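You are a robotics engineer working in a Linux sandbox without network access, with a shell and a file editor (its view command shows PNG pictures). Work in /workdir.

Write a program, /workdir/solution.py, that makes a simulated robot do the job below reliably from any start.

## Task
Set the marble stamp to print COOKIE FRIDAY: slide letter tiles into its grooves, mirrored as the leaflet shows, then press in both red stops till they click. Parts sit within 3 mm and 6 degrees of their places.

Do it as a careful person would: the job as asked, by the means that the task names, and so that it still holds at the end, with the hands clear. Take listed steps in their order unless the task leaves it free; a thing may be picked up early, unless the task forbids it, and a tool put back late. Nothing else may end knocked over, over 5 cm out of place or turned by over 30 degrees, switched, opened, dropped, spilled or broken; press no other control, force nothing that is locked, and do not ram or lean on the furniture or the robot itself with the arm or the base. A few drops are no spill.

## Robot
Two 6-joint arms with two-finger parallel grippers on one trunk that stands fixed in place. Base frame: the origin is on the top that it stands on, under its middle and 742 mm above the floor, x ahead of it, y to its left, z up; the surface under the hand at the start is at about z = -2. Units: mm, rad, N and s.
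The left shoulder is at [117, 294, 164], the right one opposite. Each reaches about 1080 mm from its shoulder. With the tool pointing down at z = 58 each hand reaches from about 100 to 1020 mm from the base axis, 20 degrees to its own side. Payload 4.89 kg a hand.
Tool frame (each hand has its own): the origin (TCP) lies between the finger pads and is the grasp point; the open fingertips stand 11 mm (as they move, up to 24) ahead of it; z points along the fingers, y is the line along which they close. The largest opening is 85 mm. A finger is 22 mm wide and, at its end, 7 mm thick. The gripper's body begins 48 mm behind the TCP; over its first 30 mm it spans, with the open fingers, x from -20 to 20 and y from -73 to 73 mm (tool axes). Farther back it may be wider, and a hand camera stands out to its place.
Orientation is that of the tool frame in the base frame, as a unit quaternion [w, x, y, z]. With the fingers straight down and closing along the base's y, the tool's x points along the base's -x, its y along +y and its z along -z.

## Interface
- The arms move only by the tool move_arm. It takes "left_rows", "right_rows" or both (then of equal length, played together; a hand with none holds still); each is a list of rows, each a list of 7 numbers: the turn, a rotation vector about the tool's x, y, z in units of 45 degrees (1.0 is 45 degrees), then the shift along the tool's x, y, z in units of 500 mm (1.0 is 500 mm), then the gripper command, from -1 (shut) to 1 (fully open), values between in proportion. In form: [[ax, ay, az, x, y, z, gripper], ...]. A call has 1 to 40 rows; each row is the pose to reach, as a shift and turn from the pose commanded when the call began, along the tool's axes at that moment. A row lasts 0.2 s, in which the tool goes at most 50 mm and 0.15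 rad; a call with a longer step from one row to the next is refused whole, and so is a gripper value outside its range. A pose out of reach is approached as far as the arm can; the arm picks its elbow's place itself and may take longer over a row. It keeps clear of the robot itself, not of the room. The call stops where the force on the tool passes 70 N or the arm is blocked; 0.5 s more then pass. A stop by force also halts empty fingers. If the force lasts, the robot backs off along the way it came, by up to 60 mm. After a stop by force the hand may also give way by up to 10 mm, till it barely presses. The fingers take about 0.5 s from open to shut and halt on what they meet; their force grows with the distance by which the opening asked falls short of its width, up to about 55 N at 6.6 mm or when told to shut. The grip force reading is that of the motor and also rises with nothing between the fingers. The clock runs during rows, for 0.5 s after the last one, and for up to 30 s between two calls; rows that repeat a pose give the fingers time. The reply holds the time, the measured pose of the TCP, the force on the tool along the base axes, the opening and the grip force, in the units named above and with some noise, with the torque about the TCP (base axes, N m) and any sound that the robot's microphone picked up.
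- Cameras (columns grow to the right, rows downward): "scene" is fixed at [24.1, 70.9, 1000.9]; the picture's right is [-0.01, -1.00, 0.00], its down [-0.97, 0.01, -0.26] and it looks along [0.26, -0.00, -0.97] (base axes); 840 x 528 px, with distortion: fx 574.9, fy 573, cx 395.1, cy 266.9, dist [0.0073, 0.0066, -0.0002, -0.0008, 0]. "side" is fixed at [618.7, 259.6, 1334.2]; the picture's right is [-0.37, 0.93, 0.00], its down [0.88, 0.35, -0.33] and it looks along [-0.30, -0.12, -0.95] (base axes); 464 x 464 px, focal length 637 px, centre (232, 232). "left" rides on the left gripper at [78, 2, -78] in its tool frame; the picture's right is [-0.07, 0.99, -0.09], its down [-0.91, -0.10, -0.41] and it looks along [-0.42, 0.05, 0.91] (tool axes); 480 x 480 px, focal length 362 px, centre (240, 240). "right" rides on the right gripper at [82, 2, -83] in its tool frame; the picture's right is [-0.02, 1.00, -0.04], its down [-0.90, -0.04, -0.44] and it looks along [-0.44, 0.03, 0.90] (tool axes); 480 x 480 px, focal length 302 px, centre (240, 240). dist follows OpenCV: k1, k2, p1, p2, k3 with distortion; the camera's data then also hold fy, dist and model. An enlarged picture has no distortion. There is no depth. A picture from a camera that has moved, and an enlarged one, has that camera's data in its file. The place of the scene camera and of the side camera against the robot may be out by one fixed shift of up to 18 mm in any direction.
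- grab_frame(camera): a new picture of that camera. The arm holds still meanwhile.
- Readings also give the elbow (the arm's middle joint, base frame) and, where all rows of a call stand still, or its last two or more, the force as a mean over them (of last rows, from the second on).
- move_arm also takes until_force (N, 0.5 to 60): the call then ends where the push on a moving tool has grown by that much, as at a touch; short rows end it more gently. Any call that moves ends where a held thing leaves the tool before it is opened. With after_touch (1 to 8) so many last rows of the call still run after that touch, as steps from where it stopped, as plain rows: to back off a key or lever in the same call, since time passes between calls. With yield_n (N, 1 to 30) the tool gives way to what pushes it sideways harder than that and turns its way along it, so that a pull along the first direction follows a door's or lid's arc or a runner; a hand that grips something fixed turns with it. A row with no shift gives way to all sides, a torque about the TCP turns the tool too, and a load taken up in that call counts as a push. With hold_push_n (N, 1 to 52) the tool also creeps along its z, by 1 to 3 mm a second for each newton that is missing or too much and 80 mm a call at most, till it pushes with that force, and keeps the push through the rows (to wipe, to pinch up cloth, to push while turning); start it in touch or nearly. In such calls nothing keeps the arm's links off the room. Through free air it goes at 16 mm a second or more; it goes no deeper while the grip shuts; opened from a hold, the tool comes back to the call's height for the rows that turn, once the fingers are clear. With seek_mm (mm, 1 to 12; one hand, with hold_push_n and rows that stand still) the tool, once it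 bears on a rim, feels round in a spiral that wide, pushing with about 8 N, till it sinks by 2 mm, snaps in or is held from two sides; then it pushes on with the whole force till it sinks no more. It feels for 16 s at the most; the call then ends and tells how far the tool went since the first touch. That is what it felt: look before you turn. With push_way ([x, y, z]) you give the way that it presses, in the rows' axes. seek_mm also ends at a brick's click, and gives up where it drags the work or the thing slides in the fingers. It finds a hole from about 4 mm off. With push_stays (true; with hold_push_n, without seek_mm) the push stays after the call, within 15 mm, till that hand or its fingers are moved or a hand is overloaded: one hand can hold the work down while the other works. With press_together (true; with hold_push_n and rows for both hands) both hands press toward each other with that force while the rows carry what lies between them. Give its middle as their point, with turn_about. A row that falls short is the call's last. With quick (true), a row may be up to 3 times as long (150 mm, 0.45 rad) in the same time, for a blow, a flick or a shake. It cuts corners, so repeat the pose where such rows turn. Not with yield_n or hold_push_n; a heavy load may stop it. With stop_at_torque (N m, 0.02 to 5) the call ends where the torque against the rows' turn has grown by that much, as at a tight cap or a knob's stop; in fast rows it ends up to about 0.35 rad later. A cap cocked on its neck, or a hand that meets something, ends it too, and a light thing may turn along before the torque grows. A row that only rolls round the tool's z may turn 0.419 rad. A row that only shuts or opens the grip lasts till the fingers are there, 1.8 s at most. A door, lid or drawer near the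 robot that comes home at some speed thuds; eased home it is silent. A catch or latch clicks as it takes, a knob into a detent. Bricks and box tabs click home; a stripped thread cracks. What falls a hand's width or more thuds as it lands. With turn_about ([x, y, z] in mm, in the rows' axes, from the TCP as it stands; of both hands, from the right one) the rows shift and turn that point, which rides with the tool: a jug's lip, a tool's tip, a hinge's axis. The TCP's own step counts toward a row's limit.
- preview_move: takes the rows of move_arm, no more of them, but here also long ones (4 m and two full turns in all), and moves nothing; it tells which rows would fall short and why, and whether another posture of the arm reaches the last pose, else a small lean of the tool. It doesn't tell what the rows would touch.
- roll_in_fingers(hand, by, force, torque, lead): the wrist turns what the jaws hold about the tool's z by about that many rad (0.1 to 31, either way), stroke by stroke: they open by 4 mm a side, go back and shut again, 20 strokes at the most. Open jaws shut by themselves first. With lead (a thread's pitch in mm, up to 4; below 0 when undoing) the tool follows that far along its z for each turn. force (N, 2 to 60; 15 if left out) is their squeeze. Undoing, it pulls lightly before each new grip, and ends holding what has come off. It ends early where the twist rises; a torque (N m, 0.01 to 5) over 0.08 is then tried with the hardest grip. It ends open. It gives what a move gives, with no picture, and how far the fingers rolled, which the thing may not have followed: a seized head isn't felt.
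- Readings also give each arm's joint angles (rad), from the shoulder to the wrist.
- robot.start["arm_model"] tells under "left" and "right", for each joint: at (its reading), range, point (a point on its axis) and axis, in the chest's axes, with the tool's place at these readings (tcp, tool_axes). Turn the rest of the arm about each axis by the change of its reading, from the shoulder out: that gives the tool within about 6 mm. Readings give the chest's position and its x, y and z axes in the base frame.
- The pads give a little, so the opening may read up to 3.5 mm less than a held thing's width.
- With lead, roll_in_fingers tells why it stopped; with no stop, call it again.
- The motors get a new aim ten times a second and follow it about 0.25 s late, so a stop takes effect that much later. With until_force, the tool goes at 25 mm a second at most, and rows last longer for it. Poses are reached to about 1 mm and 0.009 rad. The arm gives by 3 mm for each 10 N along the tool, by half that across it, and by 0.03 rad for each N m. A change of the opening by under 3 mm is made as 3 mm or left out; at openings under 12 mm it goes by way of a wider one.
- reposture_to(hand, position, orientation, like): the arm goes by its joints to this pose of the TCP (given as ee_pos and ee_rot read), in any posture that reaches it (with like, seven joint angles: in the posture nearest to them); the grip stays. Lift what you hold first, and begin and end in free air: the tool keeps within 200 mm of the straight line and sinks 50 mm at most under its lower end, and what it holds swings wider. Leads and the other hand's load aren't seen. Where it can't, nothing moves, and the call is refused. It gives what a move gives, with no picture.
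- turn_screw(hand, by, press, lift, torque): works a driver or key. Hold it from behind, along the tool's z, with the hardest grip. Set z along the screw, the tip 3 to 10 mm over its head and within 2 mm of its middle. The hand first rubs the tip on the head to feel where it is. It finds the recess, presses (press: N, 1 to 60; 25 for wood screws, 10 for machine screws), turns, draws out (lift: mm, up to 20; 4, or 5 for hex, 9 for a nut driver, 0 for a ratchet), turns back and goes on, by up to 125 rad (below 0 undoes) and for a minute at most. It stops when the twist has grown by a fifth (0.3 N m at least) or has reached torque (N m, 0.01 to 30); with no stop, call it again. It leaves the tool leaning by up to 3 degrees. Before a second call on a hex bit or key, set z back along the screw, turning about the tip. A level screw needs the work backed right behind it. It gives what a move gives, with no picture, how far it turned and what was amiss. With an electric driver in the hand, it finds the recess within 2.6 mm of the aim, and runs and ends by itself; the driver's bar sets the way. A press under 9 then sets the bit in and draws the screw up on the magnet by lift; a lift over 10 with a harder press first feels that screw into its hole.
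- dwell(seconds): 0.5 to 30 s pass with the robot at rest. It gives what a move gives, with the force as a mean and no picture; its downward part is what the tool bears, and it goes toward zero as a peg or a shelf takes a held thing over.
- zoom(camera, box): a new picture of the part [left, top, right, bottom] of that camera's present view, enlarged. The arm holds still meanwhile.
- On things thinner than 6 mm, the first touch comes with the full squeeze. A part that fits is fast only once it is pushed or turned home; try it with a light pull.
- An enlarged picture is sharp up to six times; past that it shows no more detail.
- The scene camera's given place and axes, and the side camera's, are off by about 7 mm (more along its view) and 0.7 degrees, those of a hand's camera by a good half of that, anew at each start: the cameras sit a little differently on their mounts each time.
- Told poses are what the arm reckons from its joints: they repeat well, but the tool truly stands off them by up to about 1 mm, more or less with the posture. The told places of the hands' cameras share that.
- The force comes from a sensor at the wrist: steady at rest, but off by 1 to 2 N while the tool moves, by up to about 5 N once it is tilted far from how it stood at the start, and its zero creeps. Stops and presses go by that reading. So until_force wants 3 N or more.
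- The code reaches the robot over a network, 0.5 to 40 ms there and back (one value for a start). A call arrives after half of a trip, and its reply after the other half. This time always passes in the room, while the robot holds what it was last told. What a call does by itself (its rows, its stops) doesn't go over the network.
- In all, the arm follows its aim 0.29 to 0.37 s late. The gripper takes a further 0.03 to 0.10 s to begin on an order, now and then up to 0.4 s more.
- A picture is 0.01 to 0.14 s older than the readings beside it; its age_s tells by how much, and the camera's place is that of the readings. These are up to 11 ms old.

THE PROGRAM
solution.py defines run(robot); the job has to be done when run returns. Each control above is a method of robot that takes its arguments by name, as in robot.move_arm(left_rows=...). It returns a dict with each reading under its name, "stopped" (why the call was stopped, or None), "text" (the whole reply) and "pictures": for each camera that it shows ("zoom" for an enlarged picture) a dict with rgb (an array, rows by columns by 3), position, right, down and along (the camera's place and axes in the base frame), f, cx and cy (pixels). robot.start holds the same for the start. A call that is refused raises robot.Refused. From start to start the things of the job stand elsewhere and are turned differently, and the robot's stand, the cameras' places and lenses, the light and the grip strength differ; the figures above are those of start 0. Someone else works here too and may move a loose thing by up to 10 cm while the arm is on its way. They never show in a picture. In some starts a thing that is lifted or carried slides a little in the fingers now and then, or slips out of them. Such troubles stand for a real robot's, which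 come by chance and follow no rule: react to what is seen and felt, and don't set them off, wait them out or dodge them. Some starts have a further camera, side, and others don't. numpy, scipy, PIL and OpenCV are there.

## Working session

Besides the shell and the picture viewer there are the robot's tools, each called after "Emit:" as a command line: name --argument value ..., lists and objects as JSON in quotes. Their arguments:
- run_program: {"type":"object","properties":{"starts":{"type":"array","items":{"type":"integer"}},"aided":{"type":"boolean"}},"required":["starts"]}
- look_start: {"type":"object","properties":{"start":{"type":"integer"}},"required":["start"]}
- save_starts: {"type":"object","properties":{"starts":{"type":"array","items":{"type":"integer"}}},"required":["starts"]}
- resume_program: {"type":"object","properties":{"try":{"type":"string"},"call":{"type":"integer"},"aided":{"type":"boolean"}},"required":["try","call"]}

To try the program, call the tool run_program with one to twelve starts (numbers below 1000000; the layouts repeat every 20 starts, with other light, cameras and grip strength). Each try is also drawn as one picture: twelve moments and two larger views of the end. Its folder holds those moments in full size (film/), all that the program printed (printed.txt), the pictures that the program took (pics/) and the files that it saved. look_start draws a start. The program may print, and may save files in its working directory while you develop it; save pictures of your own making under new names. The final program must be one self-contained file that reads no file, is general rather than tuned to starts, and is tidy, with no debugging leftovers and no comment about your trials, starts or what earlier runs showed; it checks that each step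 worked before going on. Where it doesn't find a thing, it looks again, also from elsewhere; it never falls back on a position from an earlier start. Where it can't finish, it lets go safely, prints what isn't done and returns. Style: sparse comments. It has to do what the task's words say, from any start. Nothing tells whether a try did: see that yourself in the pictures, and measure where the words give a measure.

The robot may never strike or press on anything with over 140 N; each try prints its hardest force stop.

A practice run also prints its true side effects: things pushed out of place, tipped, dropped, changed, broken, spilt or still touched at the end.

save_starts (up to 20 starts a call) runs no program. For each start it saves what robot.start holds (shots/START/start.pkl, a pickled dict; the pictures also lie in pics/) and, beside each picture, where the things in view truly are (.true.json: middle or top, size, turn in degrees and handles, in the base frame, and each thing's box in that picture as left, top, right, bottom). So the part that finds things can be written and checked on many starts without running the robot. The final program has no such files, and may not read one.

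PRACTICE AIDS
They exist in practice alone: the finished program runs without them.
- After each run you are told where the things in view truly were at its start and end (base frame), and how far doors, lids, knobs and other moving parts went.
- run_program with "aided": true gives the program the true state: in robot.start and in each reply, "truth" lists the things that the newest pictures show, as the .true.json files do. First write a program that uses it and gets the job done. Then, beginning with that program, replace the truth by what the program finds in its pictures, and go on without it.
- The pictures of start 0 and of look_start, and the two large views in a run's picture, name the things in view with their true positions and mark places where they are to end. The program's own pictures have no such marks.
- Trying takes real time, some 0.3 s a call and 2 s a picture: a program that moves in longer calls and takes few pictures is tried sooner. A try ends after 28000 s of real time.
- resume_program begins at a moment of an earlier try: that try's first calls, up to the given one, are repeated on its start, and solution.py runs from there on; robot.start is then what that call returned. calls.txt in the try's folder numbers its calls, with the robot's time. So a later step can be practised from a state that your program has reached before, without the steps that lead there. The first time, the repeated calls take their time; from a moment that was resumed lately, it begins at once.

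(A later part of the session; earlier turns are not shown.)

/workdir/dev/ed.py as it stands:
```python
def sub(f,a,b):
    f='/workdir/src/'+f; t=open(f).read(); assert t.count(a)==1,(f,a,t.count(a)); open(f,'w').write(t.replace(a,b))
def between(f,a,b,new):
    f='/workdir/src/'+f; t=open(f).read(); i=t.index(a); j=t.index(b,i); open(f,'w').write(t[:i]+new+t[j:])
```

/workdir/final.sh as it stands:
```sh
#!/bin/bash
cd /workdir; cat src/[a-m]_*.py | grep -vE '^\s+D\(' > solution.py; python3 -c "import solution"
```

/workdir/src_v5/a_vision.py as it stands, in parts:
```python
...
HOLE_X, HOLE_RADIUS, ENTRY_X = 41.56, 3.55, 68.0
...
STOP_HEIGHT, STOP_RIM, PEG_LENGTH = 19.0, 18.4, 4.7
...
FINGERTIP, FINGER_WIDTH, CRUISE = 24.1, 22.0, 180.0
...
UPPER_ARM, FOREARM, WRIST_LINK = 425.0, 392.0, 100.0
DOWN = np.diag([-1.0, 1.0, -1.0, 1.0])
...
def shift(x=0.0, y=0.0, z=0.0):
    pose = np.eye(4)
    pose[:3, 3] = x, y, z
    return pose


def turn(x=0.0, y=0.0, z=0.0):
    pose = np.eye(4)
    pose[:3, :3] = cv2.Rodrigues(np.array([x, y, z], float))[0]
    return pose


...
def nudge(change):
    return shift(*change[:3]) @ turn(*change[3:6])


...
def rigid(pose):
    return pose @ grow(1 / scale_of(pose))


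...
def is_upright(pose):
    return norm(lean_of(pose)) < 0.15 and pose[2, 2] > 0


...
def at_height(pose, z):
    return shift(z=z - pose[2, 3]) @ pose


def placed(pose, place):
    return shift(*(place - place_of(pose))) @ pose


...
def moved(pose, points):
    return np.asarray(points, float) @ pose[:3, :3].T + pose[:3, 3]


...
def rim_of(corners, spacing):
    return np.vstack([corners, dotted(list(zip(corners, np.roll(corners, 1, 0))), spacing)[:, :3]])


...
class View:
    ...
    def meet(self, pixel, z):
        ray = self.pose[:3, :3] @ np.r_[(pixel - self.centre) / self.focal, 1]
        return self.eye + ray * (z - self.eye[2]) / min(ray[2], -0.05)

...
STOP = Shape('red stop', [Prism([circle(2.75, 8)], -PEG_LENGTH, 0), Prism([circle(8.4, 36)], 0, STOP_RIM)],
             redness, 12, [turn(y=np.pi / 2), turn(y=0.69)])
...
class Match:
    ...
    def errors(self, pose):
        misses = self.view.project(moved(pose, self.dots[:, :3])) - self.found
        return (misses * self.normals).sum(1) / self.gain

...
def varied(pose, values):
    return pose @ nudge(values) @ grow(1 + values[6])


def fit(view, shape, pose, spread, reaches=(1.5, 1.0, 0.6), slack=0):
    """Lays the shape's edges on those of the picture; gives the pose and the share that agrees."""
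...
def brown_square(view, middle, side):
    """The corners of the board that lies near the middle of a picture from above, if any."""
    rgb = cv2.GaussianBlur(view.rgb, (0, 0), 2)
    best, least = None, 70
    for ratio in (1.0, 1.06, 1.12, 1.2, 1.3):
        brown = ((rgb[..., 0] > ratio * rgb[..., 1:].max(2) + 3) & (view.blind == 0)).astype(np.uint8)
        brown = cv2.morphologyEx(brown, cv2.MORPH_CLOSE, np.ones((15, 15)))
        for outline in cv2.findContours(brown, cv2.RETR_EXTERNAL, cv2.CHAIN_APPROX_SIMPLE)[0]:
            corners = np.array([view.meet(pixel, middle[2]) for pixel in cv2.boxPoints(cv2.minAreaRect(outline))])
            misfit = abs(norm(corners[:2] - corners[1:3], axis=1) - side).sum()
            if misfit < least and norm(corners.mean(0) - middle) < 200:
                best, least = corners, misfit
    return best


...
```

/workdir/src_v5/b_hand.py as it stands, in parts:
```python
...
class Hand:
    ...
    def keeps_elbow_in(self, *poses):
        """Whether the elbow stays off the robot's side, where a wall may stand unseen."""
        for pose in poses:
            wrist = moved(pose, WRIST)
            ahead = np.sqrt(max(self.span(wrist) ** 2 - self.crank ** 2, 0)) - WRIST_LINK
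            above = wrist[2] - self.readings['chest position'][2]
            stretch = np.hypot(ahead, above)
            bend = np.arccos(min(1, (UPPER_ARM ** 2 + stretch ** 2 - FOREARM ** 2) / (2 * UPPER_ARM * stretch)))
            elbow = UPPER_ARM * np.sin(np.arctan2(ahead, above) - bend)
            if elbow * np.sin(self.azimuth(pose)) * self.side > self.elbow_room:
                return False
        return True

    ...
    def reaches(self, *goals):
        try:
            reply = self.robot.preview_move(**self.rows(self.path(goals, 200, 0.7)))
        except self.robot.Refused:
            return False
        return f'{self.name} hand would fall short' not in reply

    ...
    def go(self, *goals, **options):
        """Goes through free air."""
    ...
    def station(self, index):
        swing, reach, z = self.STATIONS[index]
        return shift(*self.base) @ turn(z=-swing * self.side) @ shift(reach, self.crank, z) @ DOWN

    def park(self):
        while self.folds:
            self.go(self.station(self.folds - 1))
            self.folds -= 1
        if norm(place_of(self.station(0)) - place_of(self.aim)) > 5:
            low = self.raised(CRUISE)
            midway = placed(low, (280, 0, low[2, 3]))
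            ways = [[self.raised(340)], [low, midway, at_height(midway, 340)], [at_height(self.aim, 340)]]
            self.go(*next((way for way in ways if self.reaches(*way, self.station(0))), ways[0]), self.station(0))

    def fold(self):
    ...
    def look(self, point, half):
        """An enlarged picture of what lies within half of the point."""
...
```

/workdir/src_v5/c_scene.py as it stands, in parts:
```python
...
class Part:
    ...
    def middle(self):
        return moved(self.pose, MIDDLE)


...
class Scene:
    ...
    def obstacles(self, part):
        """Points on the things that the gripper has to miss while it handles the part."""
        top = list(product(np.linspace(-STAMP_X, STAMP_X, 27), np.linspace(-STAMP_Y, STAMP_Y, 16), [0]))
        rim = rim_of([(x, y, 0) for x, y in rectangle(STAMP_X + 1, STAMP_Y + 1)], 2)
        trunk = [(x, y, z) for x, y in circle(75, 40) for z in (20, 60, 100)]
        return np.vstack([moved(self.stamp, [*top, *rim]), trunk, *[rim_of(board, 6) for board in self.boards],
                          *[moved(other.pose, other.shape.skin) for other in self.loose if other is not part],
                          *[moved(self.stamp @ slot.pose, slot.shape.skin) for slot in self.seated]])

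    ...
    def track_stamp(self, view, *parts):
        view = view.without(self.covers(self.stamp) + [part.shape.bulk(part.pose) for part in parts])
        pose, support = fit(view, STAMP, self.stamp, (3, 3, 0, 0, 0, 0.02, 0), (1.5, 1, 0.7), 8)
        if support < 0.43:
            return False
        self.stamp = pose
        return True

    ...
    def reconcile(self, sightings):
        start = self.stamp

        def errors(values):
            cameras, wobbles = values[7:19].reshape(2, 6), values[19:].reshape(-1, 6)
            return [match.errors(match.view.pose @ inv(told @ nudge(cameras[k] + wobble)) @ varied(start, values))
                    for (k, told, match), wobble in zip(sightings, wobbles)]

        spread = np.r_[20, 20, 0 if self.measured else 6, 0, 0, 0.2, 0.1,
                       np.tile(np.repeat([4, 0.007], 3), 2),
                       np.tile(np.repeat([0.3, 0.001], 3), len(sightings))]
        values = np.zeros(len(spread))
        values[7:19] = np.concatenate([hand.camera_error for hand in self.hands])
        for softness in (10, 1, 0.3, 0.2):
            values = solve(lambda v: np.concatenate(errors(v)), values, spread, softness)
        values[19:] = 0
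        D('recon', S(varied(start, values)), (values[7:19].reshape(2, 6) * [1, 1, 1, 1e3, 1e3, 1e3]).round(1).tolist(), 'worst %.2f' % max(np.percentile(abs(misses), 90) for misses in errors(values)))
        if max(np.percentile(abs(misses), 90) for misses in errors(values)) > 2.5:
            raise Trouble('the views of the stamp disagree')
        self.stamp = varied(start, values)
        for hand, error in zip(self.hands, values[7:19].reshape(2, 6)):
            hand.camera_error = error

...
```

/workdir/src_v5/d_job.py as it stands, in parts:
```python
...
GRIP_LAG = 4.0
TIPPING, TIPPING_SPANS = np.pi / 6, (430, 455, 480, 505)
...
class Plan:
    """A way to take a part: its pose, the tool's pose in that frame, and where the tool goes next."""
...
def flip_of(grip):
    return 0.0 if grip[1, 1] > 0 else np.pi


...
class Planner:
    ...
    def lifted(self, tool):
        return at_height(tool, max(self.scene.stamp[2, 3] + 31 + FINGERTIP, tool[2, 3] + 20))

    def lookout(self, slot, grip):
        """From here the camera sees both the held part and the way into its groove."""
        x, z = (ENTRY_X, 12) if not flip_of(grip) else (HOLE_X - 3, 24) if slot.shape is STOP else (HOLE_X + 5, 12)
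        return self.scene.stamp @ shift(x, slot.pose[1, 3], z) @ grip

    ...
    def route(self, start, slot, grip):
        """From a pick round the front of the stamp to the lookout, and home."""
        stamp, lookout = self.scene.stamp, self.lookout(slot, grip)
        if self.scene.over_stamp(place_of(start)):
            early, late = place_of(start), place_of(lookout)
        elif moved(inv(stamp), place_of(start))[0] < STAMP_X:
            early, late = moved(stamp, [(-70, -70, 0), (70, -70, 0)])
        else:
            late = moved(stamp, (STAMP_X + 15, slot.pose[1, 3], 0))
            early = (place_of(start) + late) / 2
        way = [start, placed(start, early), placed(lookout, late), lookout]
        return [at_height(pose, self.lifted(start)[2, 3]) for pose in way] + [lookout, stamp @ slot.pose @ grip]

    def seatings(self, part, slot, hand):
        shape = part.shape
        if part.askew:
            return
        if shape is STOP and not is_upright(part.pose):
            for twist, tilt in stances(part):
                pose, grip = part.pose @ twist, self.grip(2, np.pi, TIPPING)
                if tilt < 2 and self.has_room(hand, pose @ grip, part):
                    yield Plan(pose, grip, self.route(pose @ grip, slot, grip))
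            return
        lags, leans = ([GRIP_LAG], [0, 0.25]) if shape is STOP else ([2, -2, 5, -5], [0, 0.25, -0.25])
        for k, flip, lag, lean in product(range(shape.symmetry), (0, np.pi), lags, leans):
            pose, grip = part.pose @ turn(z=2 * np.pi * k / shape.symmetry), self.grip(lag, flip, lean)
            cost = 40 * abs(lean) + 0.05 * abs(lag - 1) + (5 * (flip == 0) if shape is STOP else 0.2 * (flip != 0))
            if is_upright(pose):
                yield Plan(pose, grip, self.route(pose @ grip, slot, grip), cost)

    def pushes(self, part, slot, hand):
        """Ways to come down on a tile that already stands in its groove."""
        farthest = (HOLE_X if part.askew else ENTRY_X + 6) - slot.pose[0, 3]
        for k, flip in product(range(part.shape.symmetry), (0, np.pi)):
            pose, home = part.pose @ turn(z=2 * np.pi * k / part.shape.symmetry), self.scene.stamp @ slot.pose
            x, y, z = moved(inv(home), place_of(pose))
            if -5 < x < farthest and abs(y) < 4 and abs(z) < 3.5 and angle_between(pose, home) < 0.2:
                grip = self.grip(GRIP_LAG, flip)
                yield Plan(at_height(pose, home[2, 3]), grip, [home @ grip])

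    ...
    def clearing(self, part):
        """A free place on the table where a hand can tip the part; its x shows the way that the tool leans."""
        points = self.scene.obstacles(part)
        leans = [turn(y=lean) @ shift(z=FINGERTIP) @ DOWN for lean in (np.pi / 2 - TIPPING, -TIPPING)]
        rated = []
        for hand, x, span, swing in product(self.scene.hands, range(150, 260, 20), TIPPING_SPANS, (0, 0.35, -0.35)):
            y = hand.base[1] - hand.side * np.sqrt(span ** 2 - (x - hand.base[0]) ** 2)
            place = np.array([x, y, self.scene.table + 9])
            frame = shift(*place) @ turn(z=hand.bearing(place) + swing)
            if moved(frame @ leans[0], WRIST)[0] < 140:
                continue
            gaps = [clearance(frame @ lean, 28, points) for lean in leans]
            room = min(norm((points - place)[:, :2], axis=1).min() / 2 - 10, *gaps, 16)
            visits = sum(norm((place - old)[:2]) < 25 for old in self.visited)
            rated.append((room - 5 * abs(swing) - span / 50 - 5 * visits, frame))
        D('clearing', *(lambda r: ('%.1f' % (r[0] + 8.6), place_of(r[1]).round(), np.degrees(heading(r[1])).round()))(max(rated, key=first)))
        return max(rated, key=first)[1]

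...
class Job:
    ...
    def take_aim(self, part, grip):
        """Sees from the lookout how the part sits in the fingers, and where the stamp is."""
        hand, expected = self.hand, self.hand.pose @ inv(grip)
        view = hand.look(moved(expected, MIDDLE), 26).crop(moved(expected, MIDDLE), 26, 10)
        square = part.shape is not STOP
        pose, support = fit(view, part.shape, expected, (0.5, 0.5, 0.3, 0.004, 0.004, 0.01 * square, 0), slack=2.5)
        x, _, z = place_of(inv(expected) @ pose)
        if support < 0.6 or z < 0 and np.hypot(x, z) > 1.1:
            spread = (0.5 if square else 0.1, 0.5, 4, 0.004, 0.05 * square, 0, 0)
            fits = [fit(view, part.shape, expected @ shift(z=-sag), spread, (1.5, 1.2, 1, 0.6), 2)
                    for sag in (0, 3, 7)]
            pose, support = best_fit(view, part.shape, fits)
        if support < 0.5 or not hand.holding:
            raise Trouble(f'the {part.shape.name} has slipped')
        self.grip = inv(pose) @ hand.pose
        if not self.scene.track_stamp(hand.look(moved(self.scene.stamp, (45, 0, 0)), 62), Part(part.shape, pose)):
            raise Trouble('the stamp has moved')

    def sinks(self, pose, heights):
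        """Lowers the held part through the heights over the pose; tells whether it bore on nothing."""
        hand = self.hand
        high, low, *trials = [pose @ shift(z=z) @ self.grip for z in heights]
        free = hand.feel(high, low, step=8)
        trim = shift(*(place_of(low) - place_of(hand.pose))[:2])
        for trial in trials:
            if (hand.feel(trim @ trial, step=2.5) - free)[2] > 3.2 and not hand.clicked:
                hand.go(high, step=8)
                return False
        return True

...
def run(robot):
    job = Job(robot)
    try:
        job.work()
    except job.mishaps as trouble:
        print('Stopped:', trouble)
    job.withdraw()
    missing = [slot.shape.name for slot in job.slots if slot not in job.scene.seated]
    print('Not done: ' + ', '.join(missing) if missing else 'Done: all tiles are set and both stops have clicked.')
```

```bash
cd /workdir && cat > dev/e1.py <<'E'
from ed import sub, between
sub('a_vision.py','''            corners = np.array([view.meet(pixel, middle[2]) for pixel in cv2.boxPoints(cv2.minAreaRect(outline))])
''','''            box = cv2.boxPoints(cv2.minAreaRect(outline))
            corners = np.array([view.meet(pixel, middle[2]) for pixel in box])
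''')
sub('b_hand.py','''            bend = np.arccos(min(1, (UPPER_ARM ** 2 + stretch ** 2 - FOREARM ** 2) / (2 * UPPER_ARM * stretch)))
            elbow = UPPER_ARM * np.sin(np.arctan2(ahead, above) - bend)
''','''            cosine = (UPPER_ARM ** 2 + stretch ** 2 - FOREARM ** 2) / (2 * UPPER_ARM * stretch)
            elbow = UPPER_ARM * np.sin(np.arctan2(ahead, above) - np.arccos(min(1, cosine)))
''')
sub('b_hand.py','''            self.go(*next((way for way in ways if self.reaches(*way, self.station(0))), ways[0]), self.station(0))
''','''            way = next((way for way in ways if self.reaches(*way, self.station(0))), ways[0])
            self.go(*way, self.station(0))
''')
sub('c_scene.py','''        return np.vstack([moved(self.stamp, [*top, *rim]), trunk, *[rim_of(board, 6) for board in self.boards],
''','''        return np.vstack([moved(self.stamp, [*top, *rim]), trunk,
                          *[rim_of(board, 6) for board in self.boards],
''')
sub('c_scene.py','''            return [match.errors(match.view.pose @ inv(told @ nudge(cameras[k] + wobble)) @ varied(start, values))
''','''            stamp = varied(start, values)
            return [match.errors(match.view.pose @ inv(told @ nudge(cameras[k] + wobble)) @ stamp)
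''')
sub('d_job.py','''        x, z = (ENTRY_X, 12) if not flip_of(grip) else (HOLE_X - 3, 24) if slot.shape is STOP else (HOLE_X + 5, 12)
''','''        x, z = ENTRY_X, 12
        if flip_of(grip):
            x, z = (HOLE_X - 3, 24) if slot.shape is STOP else (HOLE_X + 5, 12)
''')
sub('d_job.py','''        way = [start, placed(start, early), placed(lookout, late), lookout]
        return [at_height(pose, self.lifted(start)[2, 3]) for pose in way] + [lookout, stamp @ slot.pose @ grip]
''','''        way, z = [start, placed(start, early), placed(lookout, late), lookout], self.lifted(start)[2, 3]
        return [at_height(pose, z) for pose in way] + [lookout, stamp @ slot.pose @ grip]
''')
between('d_job.py','''        lags, leans = ([GRIP_LAG]''','''    def pushes(self''','''        lags, leans = ([GRIP_LAG], [0, 0.25]) if shape is STOP else ([2, -2, 5, -5], [0, 0.25, -0.25])
        flips = {0: 5, np.pi: 0} if shape is STOP else {0: 0, np.pi: 0.2}
        for k, flip, lag, lean in product(range(shape.symmetry), flips, lags, leans):
            pose, grip = part.pose @ turn(z=2 * np.pi * k / shape.symmetry), self.grip(lag, flip, lean)
            cost = flips[flip] + 40 * abs(lean) + 0.05 * abs(lag - 1)
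            if is_upright(pose):
                yield Plan(pose, grip, self.route(pose @ grip, slot, grip), cost)

''')
sub('d_job.py','"""A free place on the table where a hand can tip the part; its x shows the way that the tool leans."""','"""A free place on the table where a hand can tip the part; the tool leans along its x."""')
sub('d_job.py','''        for hand, x, span, swing in product(self.scene.hands, range(150, 260, 20), TIPPING_SPANS, (0, 0.35, -0.35)):''','''        for hand, x, span, swing in product(self.scene.hands, range(150, 260, 20), TIPPING_SPANS,
                                            (0, 0.35, -0.35)):''')
sub('d_job.py','''        pose, support = fit(view, part.shape, expected, (0.5, 0.5, 0.3, 0.004, 0.004, 0.01 * square, 0), slack=2.5)
''','''        spread = (0.5, 0.5, 0.3, 0.004, 0.004, 0.01 * square, 0)
        pose, support = fit(view, part.shape, expected, spread, slack=2.5)
''')
sub('d_job.py','''        if not self.scene.track_stamp(hand.look(moved(self.scene.stamp, (45, 0, 0)), 62), Part(part.shape, pose)):
''','''        view = hand.look(moved(self.scene.stamp, (45, 0, 0)), 62)
        if not self.scene.track_stamp(view, Part(part.shape, pose)):
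''')
sub('d_job.py','''        hand = self.hand
        top = rigid(part.pose @ shift(z=STOP_HEIGHT)) @ shift(GRIP_LAG, 0, FINGERTIP) @ turn(z=flip_of(self.grip)) @ DOWN
''','''        """Presses harder and harder till the stop clicks, but not on one that stands too high."""
        hand, head = self.hand, rigid(part.pose @ shift(z=STOP_HEIGHT))
        top = head @ shift(GRIP_LAG, 0, FINGERTIP) @ turn(z=flip_of(self.grip)) @ DOWN
''')
sub('d_job.py','''    print('Not done: ' + ', '.join(missing) if missing else 'Done: all tiles are set and both stops have clicked.')''','''    if missing:
        print('Not done:', ', '.join(missing))
    else:
        print('Done: all tiles are set and both stops have clicked.')''')
E
python3 dev/e1.py && ./final.sh && awk 'length>110{print NR": "$0}' solution.py; ./build.sh
```

```text
(no output)
```

Emit:
run_program --starts '[200,201,202,203,204,205,206,207,208,209]'

```text
start 200: the program ran to its end; ended at 789 s after 501 calls; force stops 0; side effects: none; picture: runs/029_start200/film.png
truly, at the start (base frame, mm): letter e tile middle [330.0, 310.0, 21.0], turned -54.0 degrees; letter i tile middle [157.0, -238.0, 21.0], turned -11.0 degrees; letter k tile middle [276.0, 277.0, 21.0], turned -33.0 degrees; letter o tile middle [292.0, 324.0, 21.0], turned -6.0 degrees; letter o tile middle [223.0, 278.0, 21.0], turned 172.0 degrees; letter c tile middle [280.0, -274.0, 21.0], turned 71.0 degrees; letter y tile middle [308.0, -139.0, 21.0], turned -47.0 degrees; letter a tile middle [266.0, -146.0, 21.0], turned 105.0 degrees; letter d tile middle [366.0, 335.0, 21.0], turned 178.0 degrees; letter i tile middle [216.0, -272.0, 21.0], turned 104.0 degrees; letter r tile middle [291.0, 368.0, 21.0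], turned -44.0 degrees; letter f tile middle [244.0, -216.0, 21.0], turned -131.0 degrees; red stop middle [241.0, 318.0, 18.0], turned -83.0 degrees; red stop middle [189.0, -195.0, 18.0], turned -103.0 degrees; cookie stamp leaflet middle [592.0, 115.0, 124.0], turned -108.0 degrees; tumbler middle [454.0, -179.0, 44.0], turned 32.0 degrees
truly, at the end (base frame, mm): letter e tile middle [368.0, 130.0, 38.0], turned -96.0 degrees; letter i tile middle [366.0, 113.0, 38.0], turned 84.0 degrees; letter k tile middle [364.0, 97.0, 38.0], turned -96.0 degrees; letter o tile middle [361.0, 64.0, 38.0], turned -96.0 degrees; letter o tile middle [363.0, 80.0, 38.0], turned 84.0 degrees; letter c tile middle [359.0, 47.0, 38.0], turned -96.0 degrees; letter y tile middle [327.0, 134.0, 38.0], turned -96.0 degrees; letter a tile middle [326.0, 118.0, 38.0], turned -96.0 degrees; letter d tile middle [324.0, 101.0, 38.0], turned -96.0 degrees; letter i tile middle [322.0, 85.0, 38.0], turned 84.0 degrees; letter r tile middle [321.0, 68.0, 38.0], turned -96.0 degrees; letter f tile middle [319.0, 52.0, 38.0], turned -96.0 degrees; red stop middle [358.0, 30.0, 35.0], turned -115.0 degrees; red stop middle [317.0, 34.0, 35.0], turned -96.0 degrees
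Done: all tiles are set and both stops have clicked.

start 201: the program ran to its end; ended at 714 s after 459 calls; force stops 0; side effects: none; picture: runs/029_start201/film.png
truly, at the start (base frame, mm): letter e tile middle [262.0, -303.0, 19.0], turned 13.0 degrees; letter i tile middle [271.0, 177.0, 19.0], turned -131.0 degrees; letter k tile middle [319.0, -202.0, 19.0], turned -49.0 degrees; letter o tile middle [312.0, -257.0, 19.0], turned 174.0 degrees; letter o tile middle [325.0, 290.0, 19.0], turned 99.0 degrees; letter c tile middle [306.0, 259.0, 19.0], turned -110.0 degrees; letter y tile middle [373.0, 304.0, 19.0], turned -85.0 degrees; letter a tile middle [304.0, 199.0, 19.0], turned -171.0 degrees; letter d tile middle [366.0, -224.0, 19.0], turned 97.0 degrees; letter i tile middle [321.0, -330.0, 19.0], turned 68.0 degrees; letter r tile middle [381.0, -276.0, 19.0], turned 93.0 degrees; letter f tile middle [344.0, 197.0, 19.0], turned 26.0 degrees; red stop middle [261.0, -264.0, 16.0], turned 89.0 degrees; red stop middle [255.0, 234.0, 16.0], turned -143.0 degrees; cookie stamp leaflet middle [560.0, 8.0, 122.0], turned -101.0 degrees; marble cookie stamp middle [353.0, -60.0, 14.0], turned -101.0 degrees
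truly, at the end (base frame, mm): letter e tile middle [385.0, 3.0, 36.0], turned -100.0 degrees; letter i tile middle [383.0, -14.0, 36.0], turned -100.0 degrees; letter k tile middle [379.0, -30.0, 36.0], turned -100.0 degrees; letter o tile middle [376.0, -47.0, 36.0], turned 80.0 degrees; letter o tile middle [374.0, -63.0, 36.0], turned 80.0 degrees; letter c tile middle [371.0, -80.0, 36.0], turned -100.0 degrees; letter y tile middle [345.0, 10.0, 36.0], turned -100.0 degrees; letter a tile middle [342.0, -7.0, 36.0], turned -100.0 degrees; letter d tile middle [339.0, -23.0, 36.0], turned -100.0 degrees; letter i tile middle [336.0, -40.0, 36.0], turned 80.0 degrees; letter r tile middle [333.0, -56.0, 36.0], turned -100.0 degrees; letter f tile middle [331.0, -73.0, 36.0], turned -100.0 degrees; red stop middle [368.0, -97.0, 33.0], turned 65.0 degrees; red stop middle [327.0, -90.0, 33.0], turned 177.0 degrees
Done: all tiles are set and both stops have clicked.

start 202: the program ran to its end; ended at 721 s after 460 calls; force stops 0; side effects: none; picture: runs/029_start202/film.png
truly, at the start (base frame, mm): letter e tile middle [329.0, -262.0, 19.0], turned -8.0 degrees; letter i tile middle [262.0, -344.0, 19.0], turned 28.0 degrees; letter k tile middle [238.0, -240.0, 19.0], turned 60.0 degrees; letter o tile middle [248.0, 187.0, 19.0], turned 49.0 degrees; letter o tile middle [303.0, 305.0, 19.0], turned 146.0 degrees; letter c tile middle [297.0, 188.0, 19.0], turned 178.0 degrees; letter y tile middle [383.0, 283.0, 19.0], turned -51.0 degrees; letter a tile middle [226.0, -350.0, 19.0], turned -161.0 degrees; letter d tile middle [323.0, -204.0, 19.0], turned -96.0 degrees; letter i tile middle [372.0, 166.0, 19.0], turned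 172.0 degrees; letter r tile middle [299.0, 244.0, 19.0], turned -108.0 degrees; letter f tile middle [265.0, -301.0, 19.0], turned -86.0 degrees; red stop middle [212.0, -299.0, 16.0], turned 6.0 degrees; red stop middle [260.0, 243.0, 16.0], turned -173.0 degrees; cookie stamp leaflet middle [545.0, 67.0, 121.0], turned -95.0 degrees; letter l tile middle [367.0, 234.0, 19.0], turned -95.0 degrees
truly, at the end (base frame, mm): letter e tile middle [371.0, 43.0, 36.0], turned -97.0 degrees; letter i tile middle [325.0, -2.0, 36.0], turned 83.0 degrees; letter k tile middle [367.0, 10.0, 36.0], turned -97.0 degrees; letter o tile middle [365.0, -6.0, 36.0], turned 83.0 degrees; letter o tile middle [363.0, -23.0, 36.0], turned 83.0 degrees; letter c tile middle [361.0, -39.0, 36.0], turned -97.0 degrees; letter y tile middle [331.0, 48.0, 36.0], turned -97.0 degrees; letter a tile middle [329.0, 31.0, 36.0], turned -97.0 degrees; letter d tile middle [327.0, 15.0, 36.0], turned -97.0 degrees; letter i tile middle [369.0, 26.0, 36.0], turned 83.0 degrees; letter r tile middle [322.0, -18.0, 36.0], turned -97.0 degrees; letter f tile middle [320.0, -34.0, 36.0], turned -97.0 degrees; red stop middle [318.0, -52.0, 32.0], turned -150.0 degrees; red stop middle [359.0, -57.0, 32.0], turned 168.0 degrees
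Done: all tiles are set and both stops have clicked.

start 203: the program ran to its end; ended at 777 s after 545 calls; force stops 0; side effects: none; picture: runs/029_start203/film.png
truly, at the start (base frame, mm): letter e tile middle [257.0, 231.0, 20.0], turned 120.0 degrees; letter i tile middle [221.0, -295.0, 20.0], turned -127.0 degrees; letter k tile middle [101.0, -271.0, 20.0], turned -24.0 degrees; letter o tile middle [334.0, 279.0, 20.0], turned -50.0 degrees; letter o tile middle [155.0, -286.0, 20.0], turned 57.0 degrees; letter c tile middle [220.0, -160.0, 20.0], turned 29.0 degrees; letter y tile middle [246.0, -200.0, 20.0], turned 164.0 degrees; letter a tile middle [310.0, 213.0, 20.0], turned 138.0 degrees; letter d tile middle [344.0, 359.0, 20.0], turned -112.0 degrees; letter i tile middle [297.0, 305.0, 20.0], turned 87.0 degrees; letter r tile middle [166.0, -240.0, 20.0], turned 4.0 degrees; letter f tile middle [281.0, 365.0, 20.0], turned 156.0 degrees; red stop middle [235.0, 278.0, 17.0], turned -81.0 degrees; red stop middle [136.0, -205.0, 17.0], turned -154.0 degrees; cookie stamp leaflet middle [505.0, -64.0, 130.0], turned -96.0 degrees; washing-up liquid middle [499.0, 256.0, 109.0], turned -169.0 degrees
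truly, at the end (base frame, mm): letter e tile middle [276.0, 121.0, 38.0], turned -65.0 degrees; letter i tile middle [259.0, 54.0, 38.0], turned -65.0 degrees; letter k tile middle [291.0, 89.0, 38.0], turned -65.0 degrees; letter o tile middle [299.0, 73.0, 38.0], turned -65.0 degrees; letter o tile middle [306.0, 57.0, 38.0], turned 115.0 degrees; letter c tile middle [314.0, 41.0, 38.0], turned -65.0 degrees; letter y tile middle [236.0, 102.0, 38.0], turned -65.0 degrees; letter a tile middle [244.0, 86.0, 38.0], turned -65.0 degrees; letter d tile middle [251.0, 70.0, 38.0], turned -65.0 degrees; letter i tile middle [284.0, 105.0, 38.0], turned 115.0 degrees; letter r tile middle [266.0, 38.0, 38.0], turned -65.0 degrees; letter f tile middle [274.0, 22.0, 38.0], turned -65.0 degrees; red stop middle [322.0, 23.0, 35.0], turned -102.0 degrees; red stop middle [283.0, 4.0, 35.0], turned -109.0 degrees; washing-up liquid middle [499.0, 256.0, 109.0], turned -169.0 degrees
Done: all tiles are set and both stops have clicked.

start 204: the program ran to its end; ended at 754 s after 498 calls; force stops 0; side effects: none; picture: runs/029_start204/film.png
truly, at the start (base frame, mm): letter e tile middle [258.0, -280.0, 21.0], turned -64.0 degrees; letter i tile middle [258.0, 346.0, 21.0], turned 128.0 degrees; letter k tile middle [156.0, -262.0, 21.0], turned -121.0 degrees; letter o tile middle [216.0, -222.0, 21.0], turned 48.0 degrees; letter o tile middle [239.0, 250.0, 21.0], turned -94.0 degrees; letter c tile middle [209.0, -282.0, 21.0], turned -73.0 degrees; letter y tile middle [308.0, -183.0, 21.0], turned -91.0 degrees; letter a tile middle [249.0, -143.0, 21.0], turned 73.0 degrees; letter d tile middle [188.0, 247.0, 21.0], turned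 -69.0 degrees; letter i tile middle [235.0, 307.0, 21.0], turned 160.0 degrees; letter r tile middle [283.0, 301.0, 21.0], turned 64.0 degrees; letter f tile middle [313.0, 330.0, 21.0], turned -165.0 degrees; red stop middle [192.0, 288.0, 18.0], turned 76.0 degrees; red stop middle [181.0, -208.0, 18.0], turned -132.0 degrees; cookie stamp leaflet middle [490.0, 13.0, 126.0], turned -95.0 degrees; letter l tile middle [286.0, -232.0, 21.0], turned -103.0 degrees
truly, at the end (base frame, mm): letter e tile middle [302.0, 83.0, 38.0], turned -103.0 degrees; letter i tile middle [252.0, 44.0, 38.0], turned 77.0 degrees; letter k tile middle [295.0, 51.0, 38.0], turned -103.0 degrees; letter o tile middle [288.0, 18.0, 38.0], turned 77.0 degrees; letter o tile middle [292.0, 34.0, 38.0], turned -103.0 degrees; letter c tile middle [284.0, 2.0, 38.0], turned -103.0 degrees; letter y tile middle [262.0, 93.0, 38.0], turned -103.0 degrees; letter a tile middle [259.0, 76.0, 38.0], turned -103.0 degrees; letter d tile middle [256.0, 60.0, 38.0], turned -103.0 degrees; letter i tile middle [299.0, 67.0, 38.0], turned 77.0 degrees; letter r tile middle [248.0, 28.0, 38.0], turned -103.0 degrees; letter f tile middle [245.0, 11.0, 38.0], turned -103.0 degrees; red stop middle [240.0, -6.0, 35.0], turned 14.0 degrees; red stop middle [280.0, -15.0, 35.0], turned 81.0 degrees
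Done: all tiles are set and both stops have clicked.

start 205: the program ran to its end; ended at 722 s after 466 calls; force stops 0; side effects: none; picture: runs/029_start205/film.png
truly, at the start (base frame, mm): letter e tile middle [368.0, -256.0, 14.0], turned -47.0 degrees; letter i tile middle [200.0, 189.0, 14.0], turned 53.0 degrees; letter k tile middle [431.0, -305.0, 14.0], turned -160.0 degrees; letter o tile middle [312.0, 156.0, 14.0], turned -123.0 degrees; letter o tile middle [307.0, -378.0, 14.0], turned 99.0 degrees; letter c tile middle [252.0, 241.0, 14.0], turned -150.0 degrees; letter y tile middle [326.0, 283.0, 14.0], turned 50.0 degrees; letter a tile middle [252.0, 278.0, 14.0], turned 95.0 degrees; letter d tile middle [431.0, -246.0, 14.0], turned -84.0 degrees; letter i tile middle [347.0, -364.0, 14.0], turned -47.0 degrees; letter r tile middle [376.0, -311.0, 14.0], turned 69.0 degrees; letter f tile middle [259.0, 167.0, 14.0], turned 27.0 degrees; red stop middle [306.0, -314.0, 11.0], turned -113.0 degrees; red stop middle [200.0, 236.0, 11.0], turned 34.0 degrees; salt drum middle [575.0, -497.0, 83.0], turned 99.0 degrees; cookie stamp leaflet middle [564.0, 35.0, 117.0], turned -86.0 degrees
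truly, at the end (base frame, mm): letter e tile middle [347.0, 77.0, 31.0], turned -96.0 degrees; letter i tile middle [345.0, 60.0, 31.0], turned 84.0 degrees; letter k tile middle [343.0, 44.0, 31.0], turned -96.0 degrees; letter o tile middle [341.0, 28.0, 31.0], turned -96.0 degrees; letter o tile middle [340.0, 11.0, 31.0], turned 84.0 degrees; letter c tile middle [338.0, -5.0, 31.0], turned -96.0 degrees; letter y tile middle [307.0, 81.0, 31.0], turned -96.0 degrees; letter a tile middle [305.0, 65.0, 31.0], turned -96.0 degrees; letter d tile middle [303.0, 49.0, 31.0], turned -97.0 degrees; letter i tile middle [301.0, 32.0, 31.0], turned -97.0 degrees; letter r tile middle [299.0, 16.0, 31.0], turned -97.0 degrees; letter f tile middle [297.0, -1.0, 31.0], turned -97.0 degrees; red stop middle [295.0, -19.0, 28.0], turned -149.0 degrees; red stop middle [336.0, -23.0, 28.0], turned 11.0 degrees
Done: all tiles are set and both stops have clicked.
wide fits [23, 47]

start 206: the program ran to its end; ended at 757 s after 486 calls; force stops 0; side effects: none; picture: runs/029_start206/film.png
truly, at the start (base frame, mm): letter e tile middle [343.0, 278.0, 24.0], turned -93.0 degrees; letter i tile middle [351.0, 354.0, 24.0], turned -91.0 degrees; letter k tile middle [329.0, 227.0, 24.0], turned -132.0 degrees; letter o tile middle [261.0, -295.0, 24.0], turned 97.0 degrees; letter o tile middle [229.0, -166.0, 24.0], turned 160.0 degrees; letter c tile middle [389.0, 277.0, 24.0], turned -28.0 degrees; letter y tile middle [299.0, -190.0, 24.0], turned -112.0 degrees; letter a tile middle [289.0, 276.0, 24.0], turned -174.0 degrees; letter d tile middle [410.0, 330.0, 24.0], turned 123.0 degrees; letter i tile middle [155.0, -285.0,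 24.0], turned -175.0 degrees; letter r tile middle [206.0, -270.0, 24.0], turned -143.0 degrees; letter f tile middle [237.0, -244.0, 24.0], turned 98.0 degrees; red stop middle [296.0, 313.0, 21.0], turned 30.0 degrees; red stop middle [182.0, -215.0, 21.0], turned -75.0 degrees; cookie stamp leaflet middle [553.0, 7.0, 125.0], turned -98.0 degrees; letter t tile middle [393.0, 232.0, 24.0], turned -103.0 degrees
truly, at the end (base frame, mm): letter e tile middle [369.0, 86.0, 42.0], turned -89.0 degrees; letter i tile middle [369.0, 69.0, 42.0], turned -89.0 degrees; letter k tile middle [369.0, 52.0, 42.0], turned -89.0 degrees; letter o tile middle [369.0, 17.0, 42.0], turned 91.0 degrees; letter o tile middle [369.0, 34.0, 42.0], turned -89.0 degrees; letter c tile middle [370.0, 0.0, 42.0], turned -89.0 degrees; letter y tile middle [326.0, 86.0, 42.0], turned -89.0 degrees; letter a tile middle [326.0, 69.0, 42.0], turned -89.0 degrees; letter d tile middle [326.0, 51.0, 42.0], turned -89.0 degrees; letter i tile middle [326.0, 34.0, 42.0], turned -89.0 degrees; letter r tile middle [327.0, 17.0, 42.0], turned -89.0 degrees; letter f tile middle [327.0, -1.0, 42.0], turned -89.0 degrees; red stop middle [327.0, -20.0, 38.0], turned 17.0 degrees; red stop middle [370.0, -19.0, 38.0], turned 168.0 degrees
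Done: all tiles are set and both stops have clicked.
wide fits [63]

start 207: the program ran to its end; ended at 772 s after 469 calls; force stops 0; side effects: none; picture: runs/029_start207/film.png
truly, at the start (base frame, mm): letter e tile middle [352.0, -259.0, 24.0], turned -19.0 degrees; letter i tile middle [343.0, -357.0, 24.0], turned -83.0 degrees; letter k tile middle [264.0, -374.0, 24.0], turned 121.0 degrees; letter o tile middle [399.0, 208.0, 24.0], turned -38.0 degrees; letter o tile middle [293.0, 181.0, 24.0], turned -114.0 degrees; letter c tile middle [386.0, -362.0, 24.0], turned -145.0 degrees; letter y tile middle [415.0, -255.0, 24.0], turned -136.0 degrees; letter a tile middle [355.0, 254.0, 24.0], turned 20.0 degrees; letter d tile middle [436.0, 246.0, 24.0], turned -107.0 degrees; letter i tile middle [362.0, 137.0, 24.0], turned 146.0 degrees; letter r tile middle [341.0, -300.0, 24.0], turned 37.0 degrees; letter f tile middle [351.0, 197.0, 24.0], turned -174.0 degrees; red stop middle [306.0, 224.0, 20.0], turned -168.0 degrees; red stop middle [278.0, -305.0, 20.0], turned -53.0 degrees; cookie stamp leaflet middle [618.0, -9.0, 123.0], turned -97.0 degrees; letter t tile middle [409.0, 148.0, 24.0], turned -100.0 degrees
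truly, at the end (base frame, mm): letter e tile middle [447.0, -4.0, 41.0], turned -127.0 degrees; letter i tile middle [380.0, -20.0, 41.0], turned -127.0 degrees; letter k tile middle [426.0, -32.0, 41.0], turned -127.0 degrees; letter o tile middle [404.0, -60.0, 41.0], turned -127.0 degrees; letter o tile middle [415.0, -46.0, 41.0], turned -127.0 degrees; letter c tile middle [394.0, -74.0, 41.0], turned -127.0 degrees; letter y tile middle [412.0, 22.0, 41.0], turned -127.0 degrees; letter a tile middle [402.0, 8.0, 41.0], turned -127.0 degrees; letter d tile middle [391.0, -6.0, 41.0], turned -127.0 degrees; letter i tile middle [436.0, -18.0, 41.0], turned 53.0 degrees; letter r tile middle [370.0, -34.0, 41.0], turned -127.0 degrees; letter f tile middle [360.0, -48.0, 41.0], turned -127.0 degrees; red stop middle [382.0, -89.0, 38.0], turned 125.0 degrees; red stop middle [348.0, -63.0, 38.0], turned -120.0 degrees
Done: all tiles are set and both stops have clicked.

start 208: the program ran to its end; ended at 765 s after 490 calls; force stops 0; side effects: none; picture: runs/029_start208/film.png
truly, at the start (base frame, mm): letter e tile middle [345.0, -330.0, 20.0], turned -126.0 degrees; letter i tile middle [270.0, -283.0, 20.0], turned -98.0 degrees; letter k tile middle [248.0, -353.0, 20.0], turned -150.0 degrees; letter o tile middle [266.0, 264.0, 20.0], turned 112.0 degrees; letter o tile middle [286.0, -215.0, 20.0], turned -167.0 degrees; letter c tile middle [311.0, 247.0, 20.0], turned 43.0 degrees; letter y tile middle [340.0, -227.0, 20.0], turned 147.0 degrees; letter a tile middle [273.0, 179.0, 20.0], turned -143.0 degrees; letter d tile middle [319.0, 327.0, 20.0], turned 62.0 degrees; letter i tile middle [228.0, 172.0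, 20.0], turned -19.0 degrees; letter r tile middle [305.0, -324.0, 20.0], turned -31.0 degrees; letter f tile middle [254.0, 305.0, 20.0], turned -166.0 degrees; red stop middle [202.0, 239.0, 17.0], turned 100.0 degrees; red stop middle [226.0, -296.0, 17.0], turned -166.0 degrees; cookie stamp leaflet middle [561.0, 25.0, 129.0], turned -84.0 degrees; letter l tile middle [343.0, -278.0, 20.0], turned -81.0 degrees
truly, at the end (base frame, mm): letter e tile middle [321.0, 84.0, 39.0], turned -68.0 degrees; letter i tile middle [300.0, 17.0, 39.0], turned -68.0 degrees; letter k tile middle [334.0, 51.0, 39.0], turned -68.0 degrees; letter o tile middle [348.0, 17.0, 39.0], turned 112.0 degrees; letter o tile middle [341.0, 34.0, 39.0], turned 112.0 degrees; letter c tile middle [354.0, 0.0, 39.0], turned -68.0 degrees; letter y tile middle [279.0, 68.0, 39.0], turned -68.0 degrees; letter a tile middle [286.0, 51.0, 39.0], turned -68.0 degrees; letter d tile middle [293.0, 34.0, 39.0], turned -68.0 degrees; letter i tile middle [328.0, 68.0, 39.0], turned -68.0 degrees; letter r tile middle [306.0, 0.0, 39.0], turned -68.0 degrees; letter f tile middle [313.0, -17.0, 39.0], turned -68.0 degrees; red stop middle [362.0, -19.0, 35.0], turned 71.0 degrees; red stop middle [320.0, -35.0, 35.0], turned 67.0 degrees
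Done: all tiles are set and both stops have clicked.
[97] TROUBLE confirm<hover the tile I is not where it was

start 209: the program ran to its end; ended at 803 s after 534 calls; force stops 0; side effects: none; picture: runs/029_start209/film.png
truly, at the start (base frame, mm): letter e tile middle [254.0, 204.0, 17.0], turned -120.0 degrees; letter i tile middle [212.0, 315.0, 17.0], turned 4.0 degrees; letter k tile middle [229.0, 275.0, 17.0], turned -62.0 degrees; letter o tile middle [216.0, -280.0, 17.0], turned 25.0 degrees; letter o tile middle [262.0, -246.0, 17.0], turned -11.0 degrees; letter c tile middle [257.0, -168.0, 17.0], turned -62.0 degrees; letter y tile middle [289.0, -200.0, 17.0], turned -138.0 degrees; letter a tile middle [288.0, -278.0, 17.0], turned 179.0 degrees; letter d tile middle [295.0, 311.0, 17.0], turned 26.0 degrees; letter i tile middle [276.0, 272.0, 17.0], turned 113.0 degrees; letter r tile middle [200.0, 198.0, 17.0], turned -95.0 degrees; letter f tile middle [256.0, -313.0, 17.0], turned -53.0 degrees; red stop middle [183.0, 256.0, 14.0], turned -26.0 degrees; red stop middle [197.0, -239.0, 14.0], turned 152.0 degrees; bud vase middle [558.0, 549.0, 75.0], turned -133.0 degrees; cookie stamp leaflet middle [519.0, 48.0, 125.0], turned -95.0 degrees
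truly, at the end (base frame, mm): letter e tile middle [275.0, 134.0, 34.0], turned -77.0 degrees; letter i tile middle [247.0, 77.0, 34.0], turned -77.0 degrees; letter k tile middle [283.0, 102.0, 34.0], turned -77.0 degrees; letter o tile middle [291.0, 70.0, 34.0], turned 103.0 degrees; letter o tile middle [287.0, 86.0, 34.0], turned -77.0 degrees; letter c tile middle [295.0, 54.0, 34.0], turned -77.0 degrees; letter y tile middle [235.0, 125.0, 34.0], turned -77.0 degrees; letter a tile middle [239.0, 109.0, 34.0], turned -77.0 degrees; letter d tile middle [243.0, 93.0, 34.0], turned -77.0 degrees; letter i tile middle [279.0, 118.0, 34.0], turned 103.0 degrees; letter r tile middle [251.0, 60.0, 34.0], turned -77.0 degrees; letter f tile middle [255.0, 44.0, 34.0], turned -77.0 degrees; red stop middle [299.0, 36.0, 30.0], turned -60.0 degrees; red stop middle [259.0, 26.0, 30.0], turned 14.0 degrees
Done: all tiles are set and both stops have clicked.
[312] TROUBLE carry<advance the left hand did not get there (stopped in row 6 (left hand): the held thing left the tool; the comma
```

```bash
cd /workdir && cat final.sh && ./final.sh && wc -l solution.py && grep -n "D(" solution.py | head; grep -n -i "logger\|open(\|imwrite\|pickle\|truth" solution.py | head; python3 -c "import ast;ast.parse(open('solution.py').read())"; python3 -m pyflakes solution.py 2>&1 | head
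```

```text
#!/bin/bash
cd /workdir; cat src/[a-m]_*.py | grep -vE '^\s+D\(' > solution.py; python3 -c "import solution"
1613 solution.py
python3.13: No module named pyflakes
```

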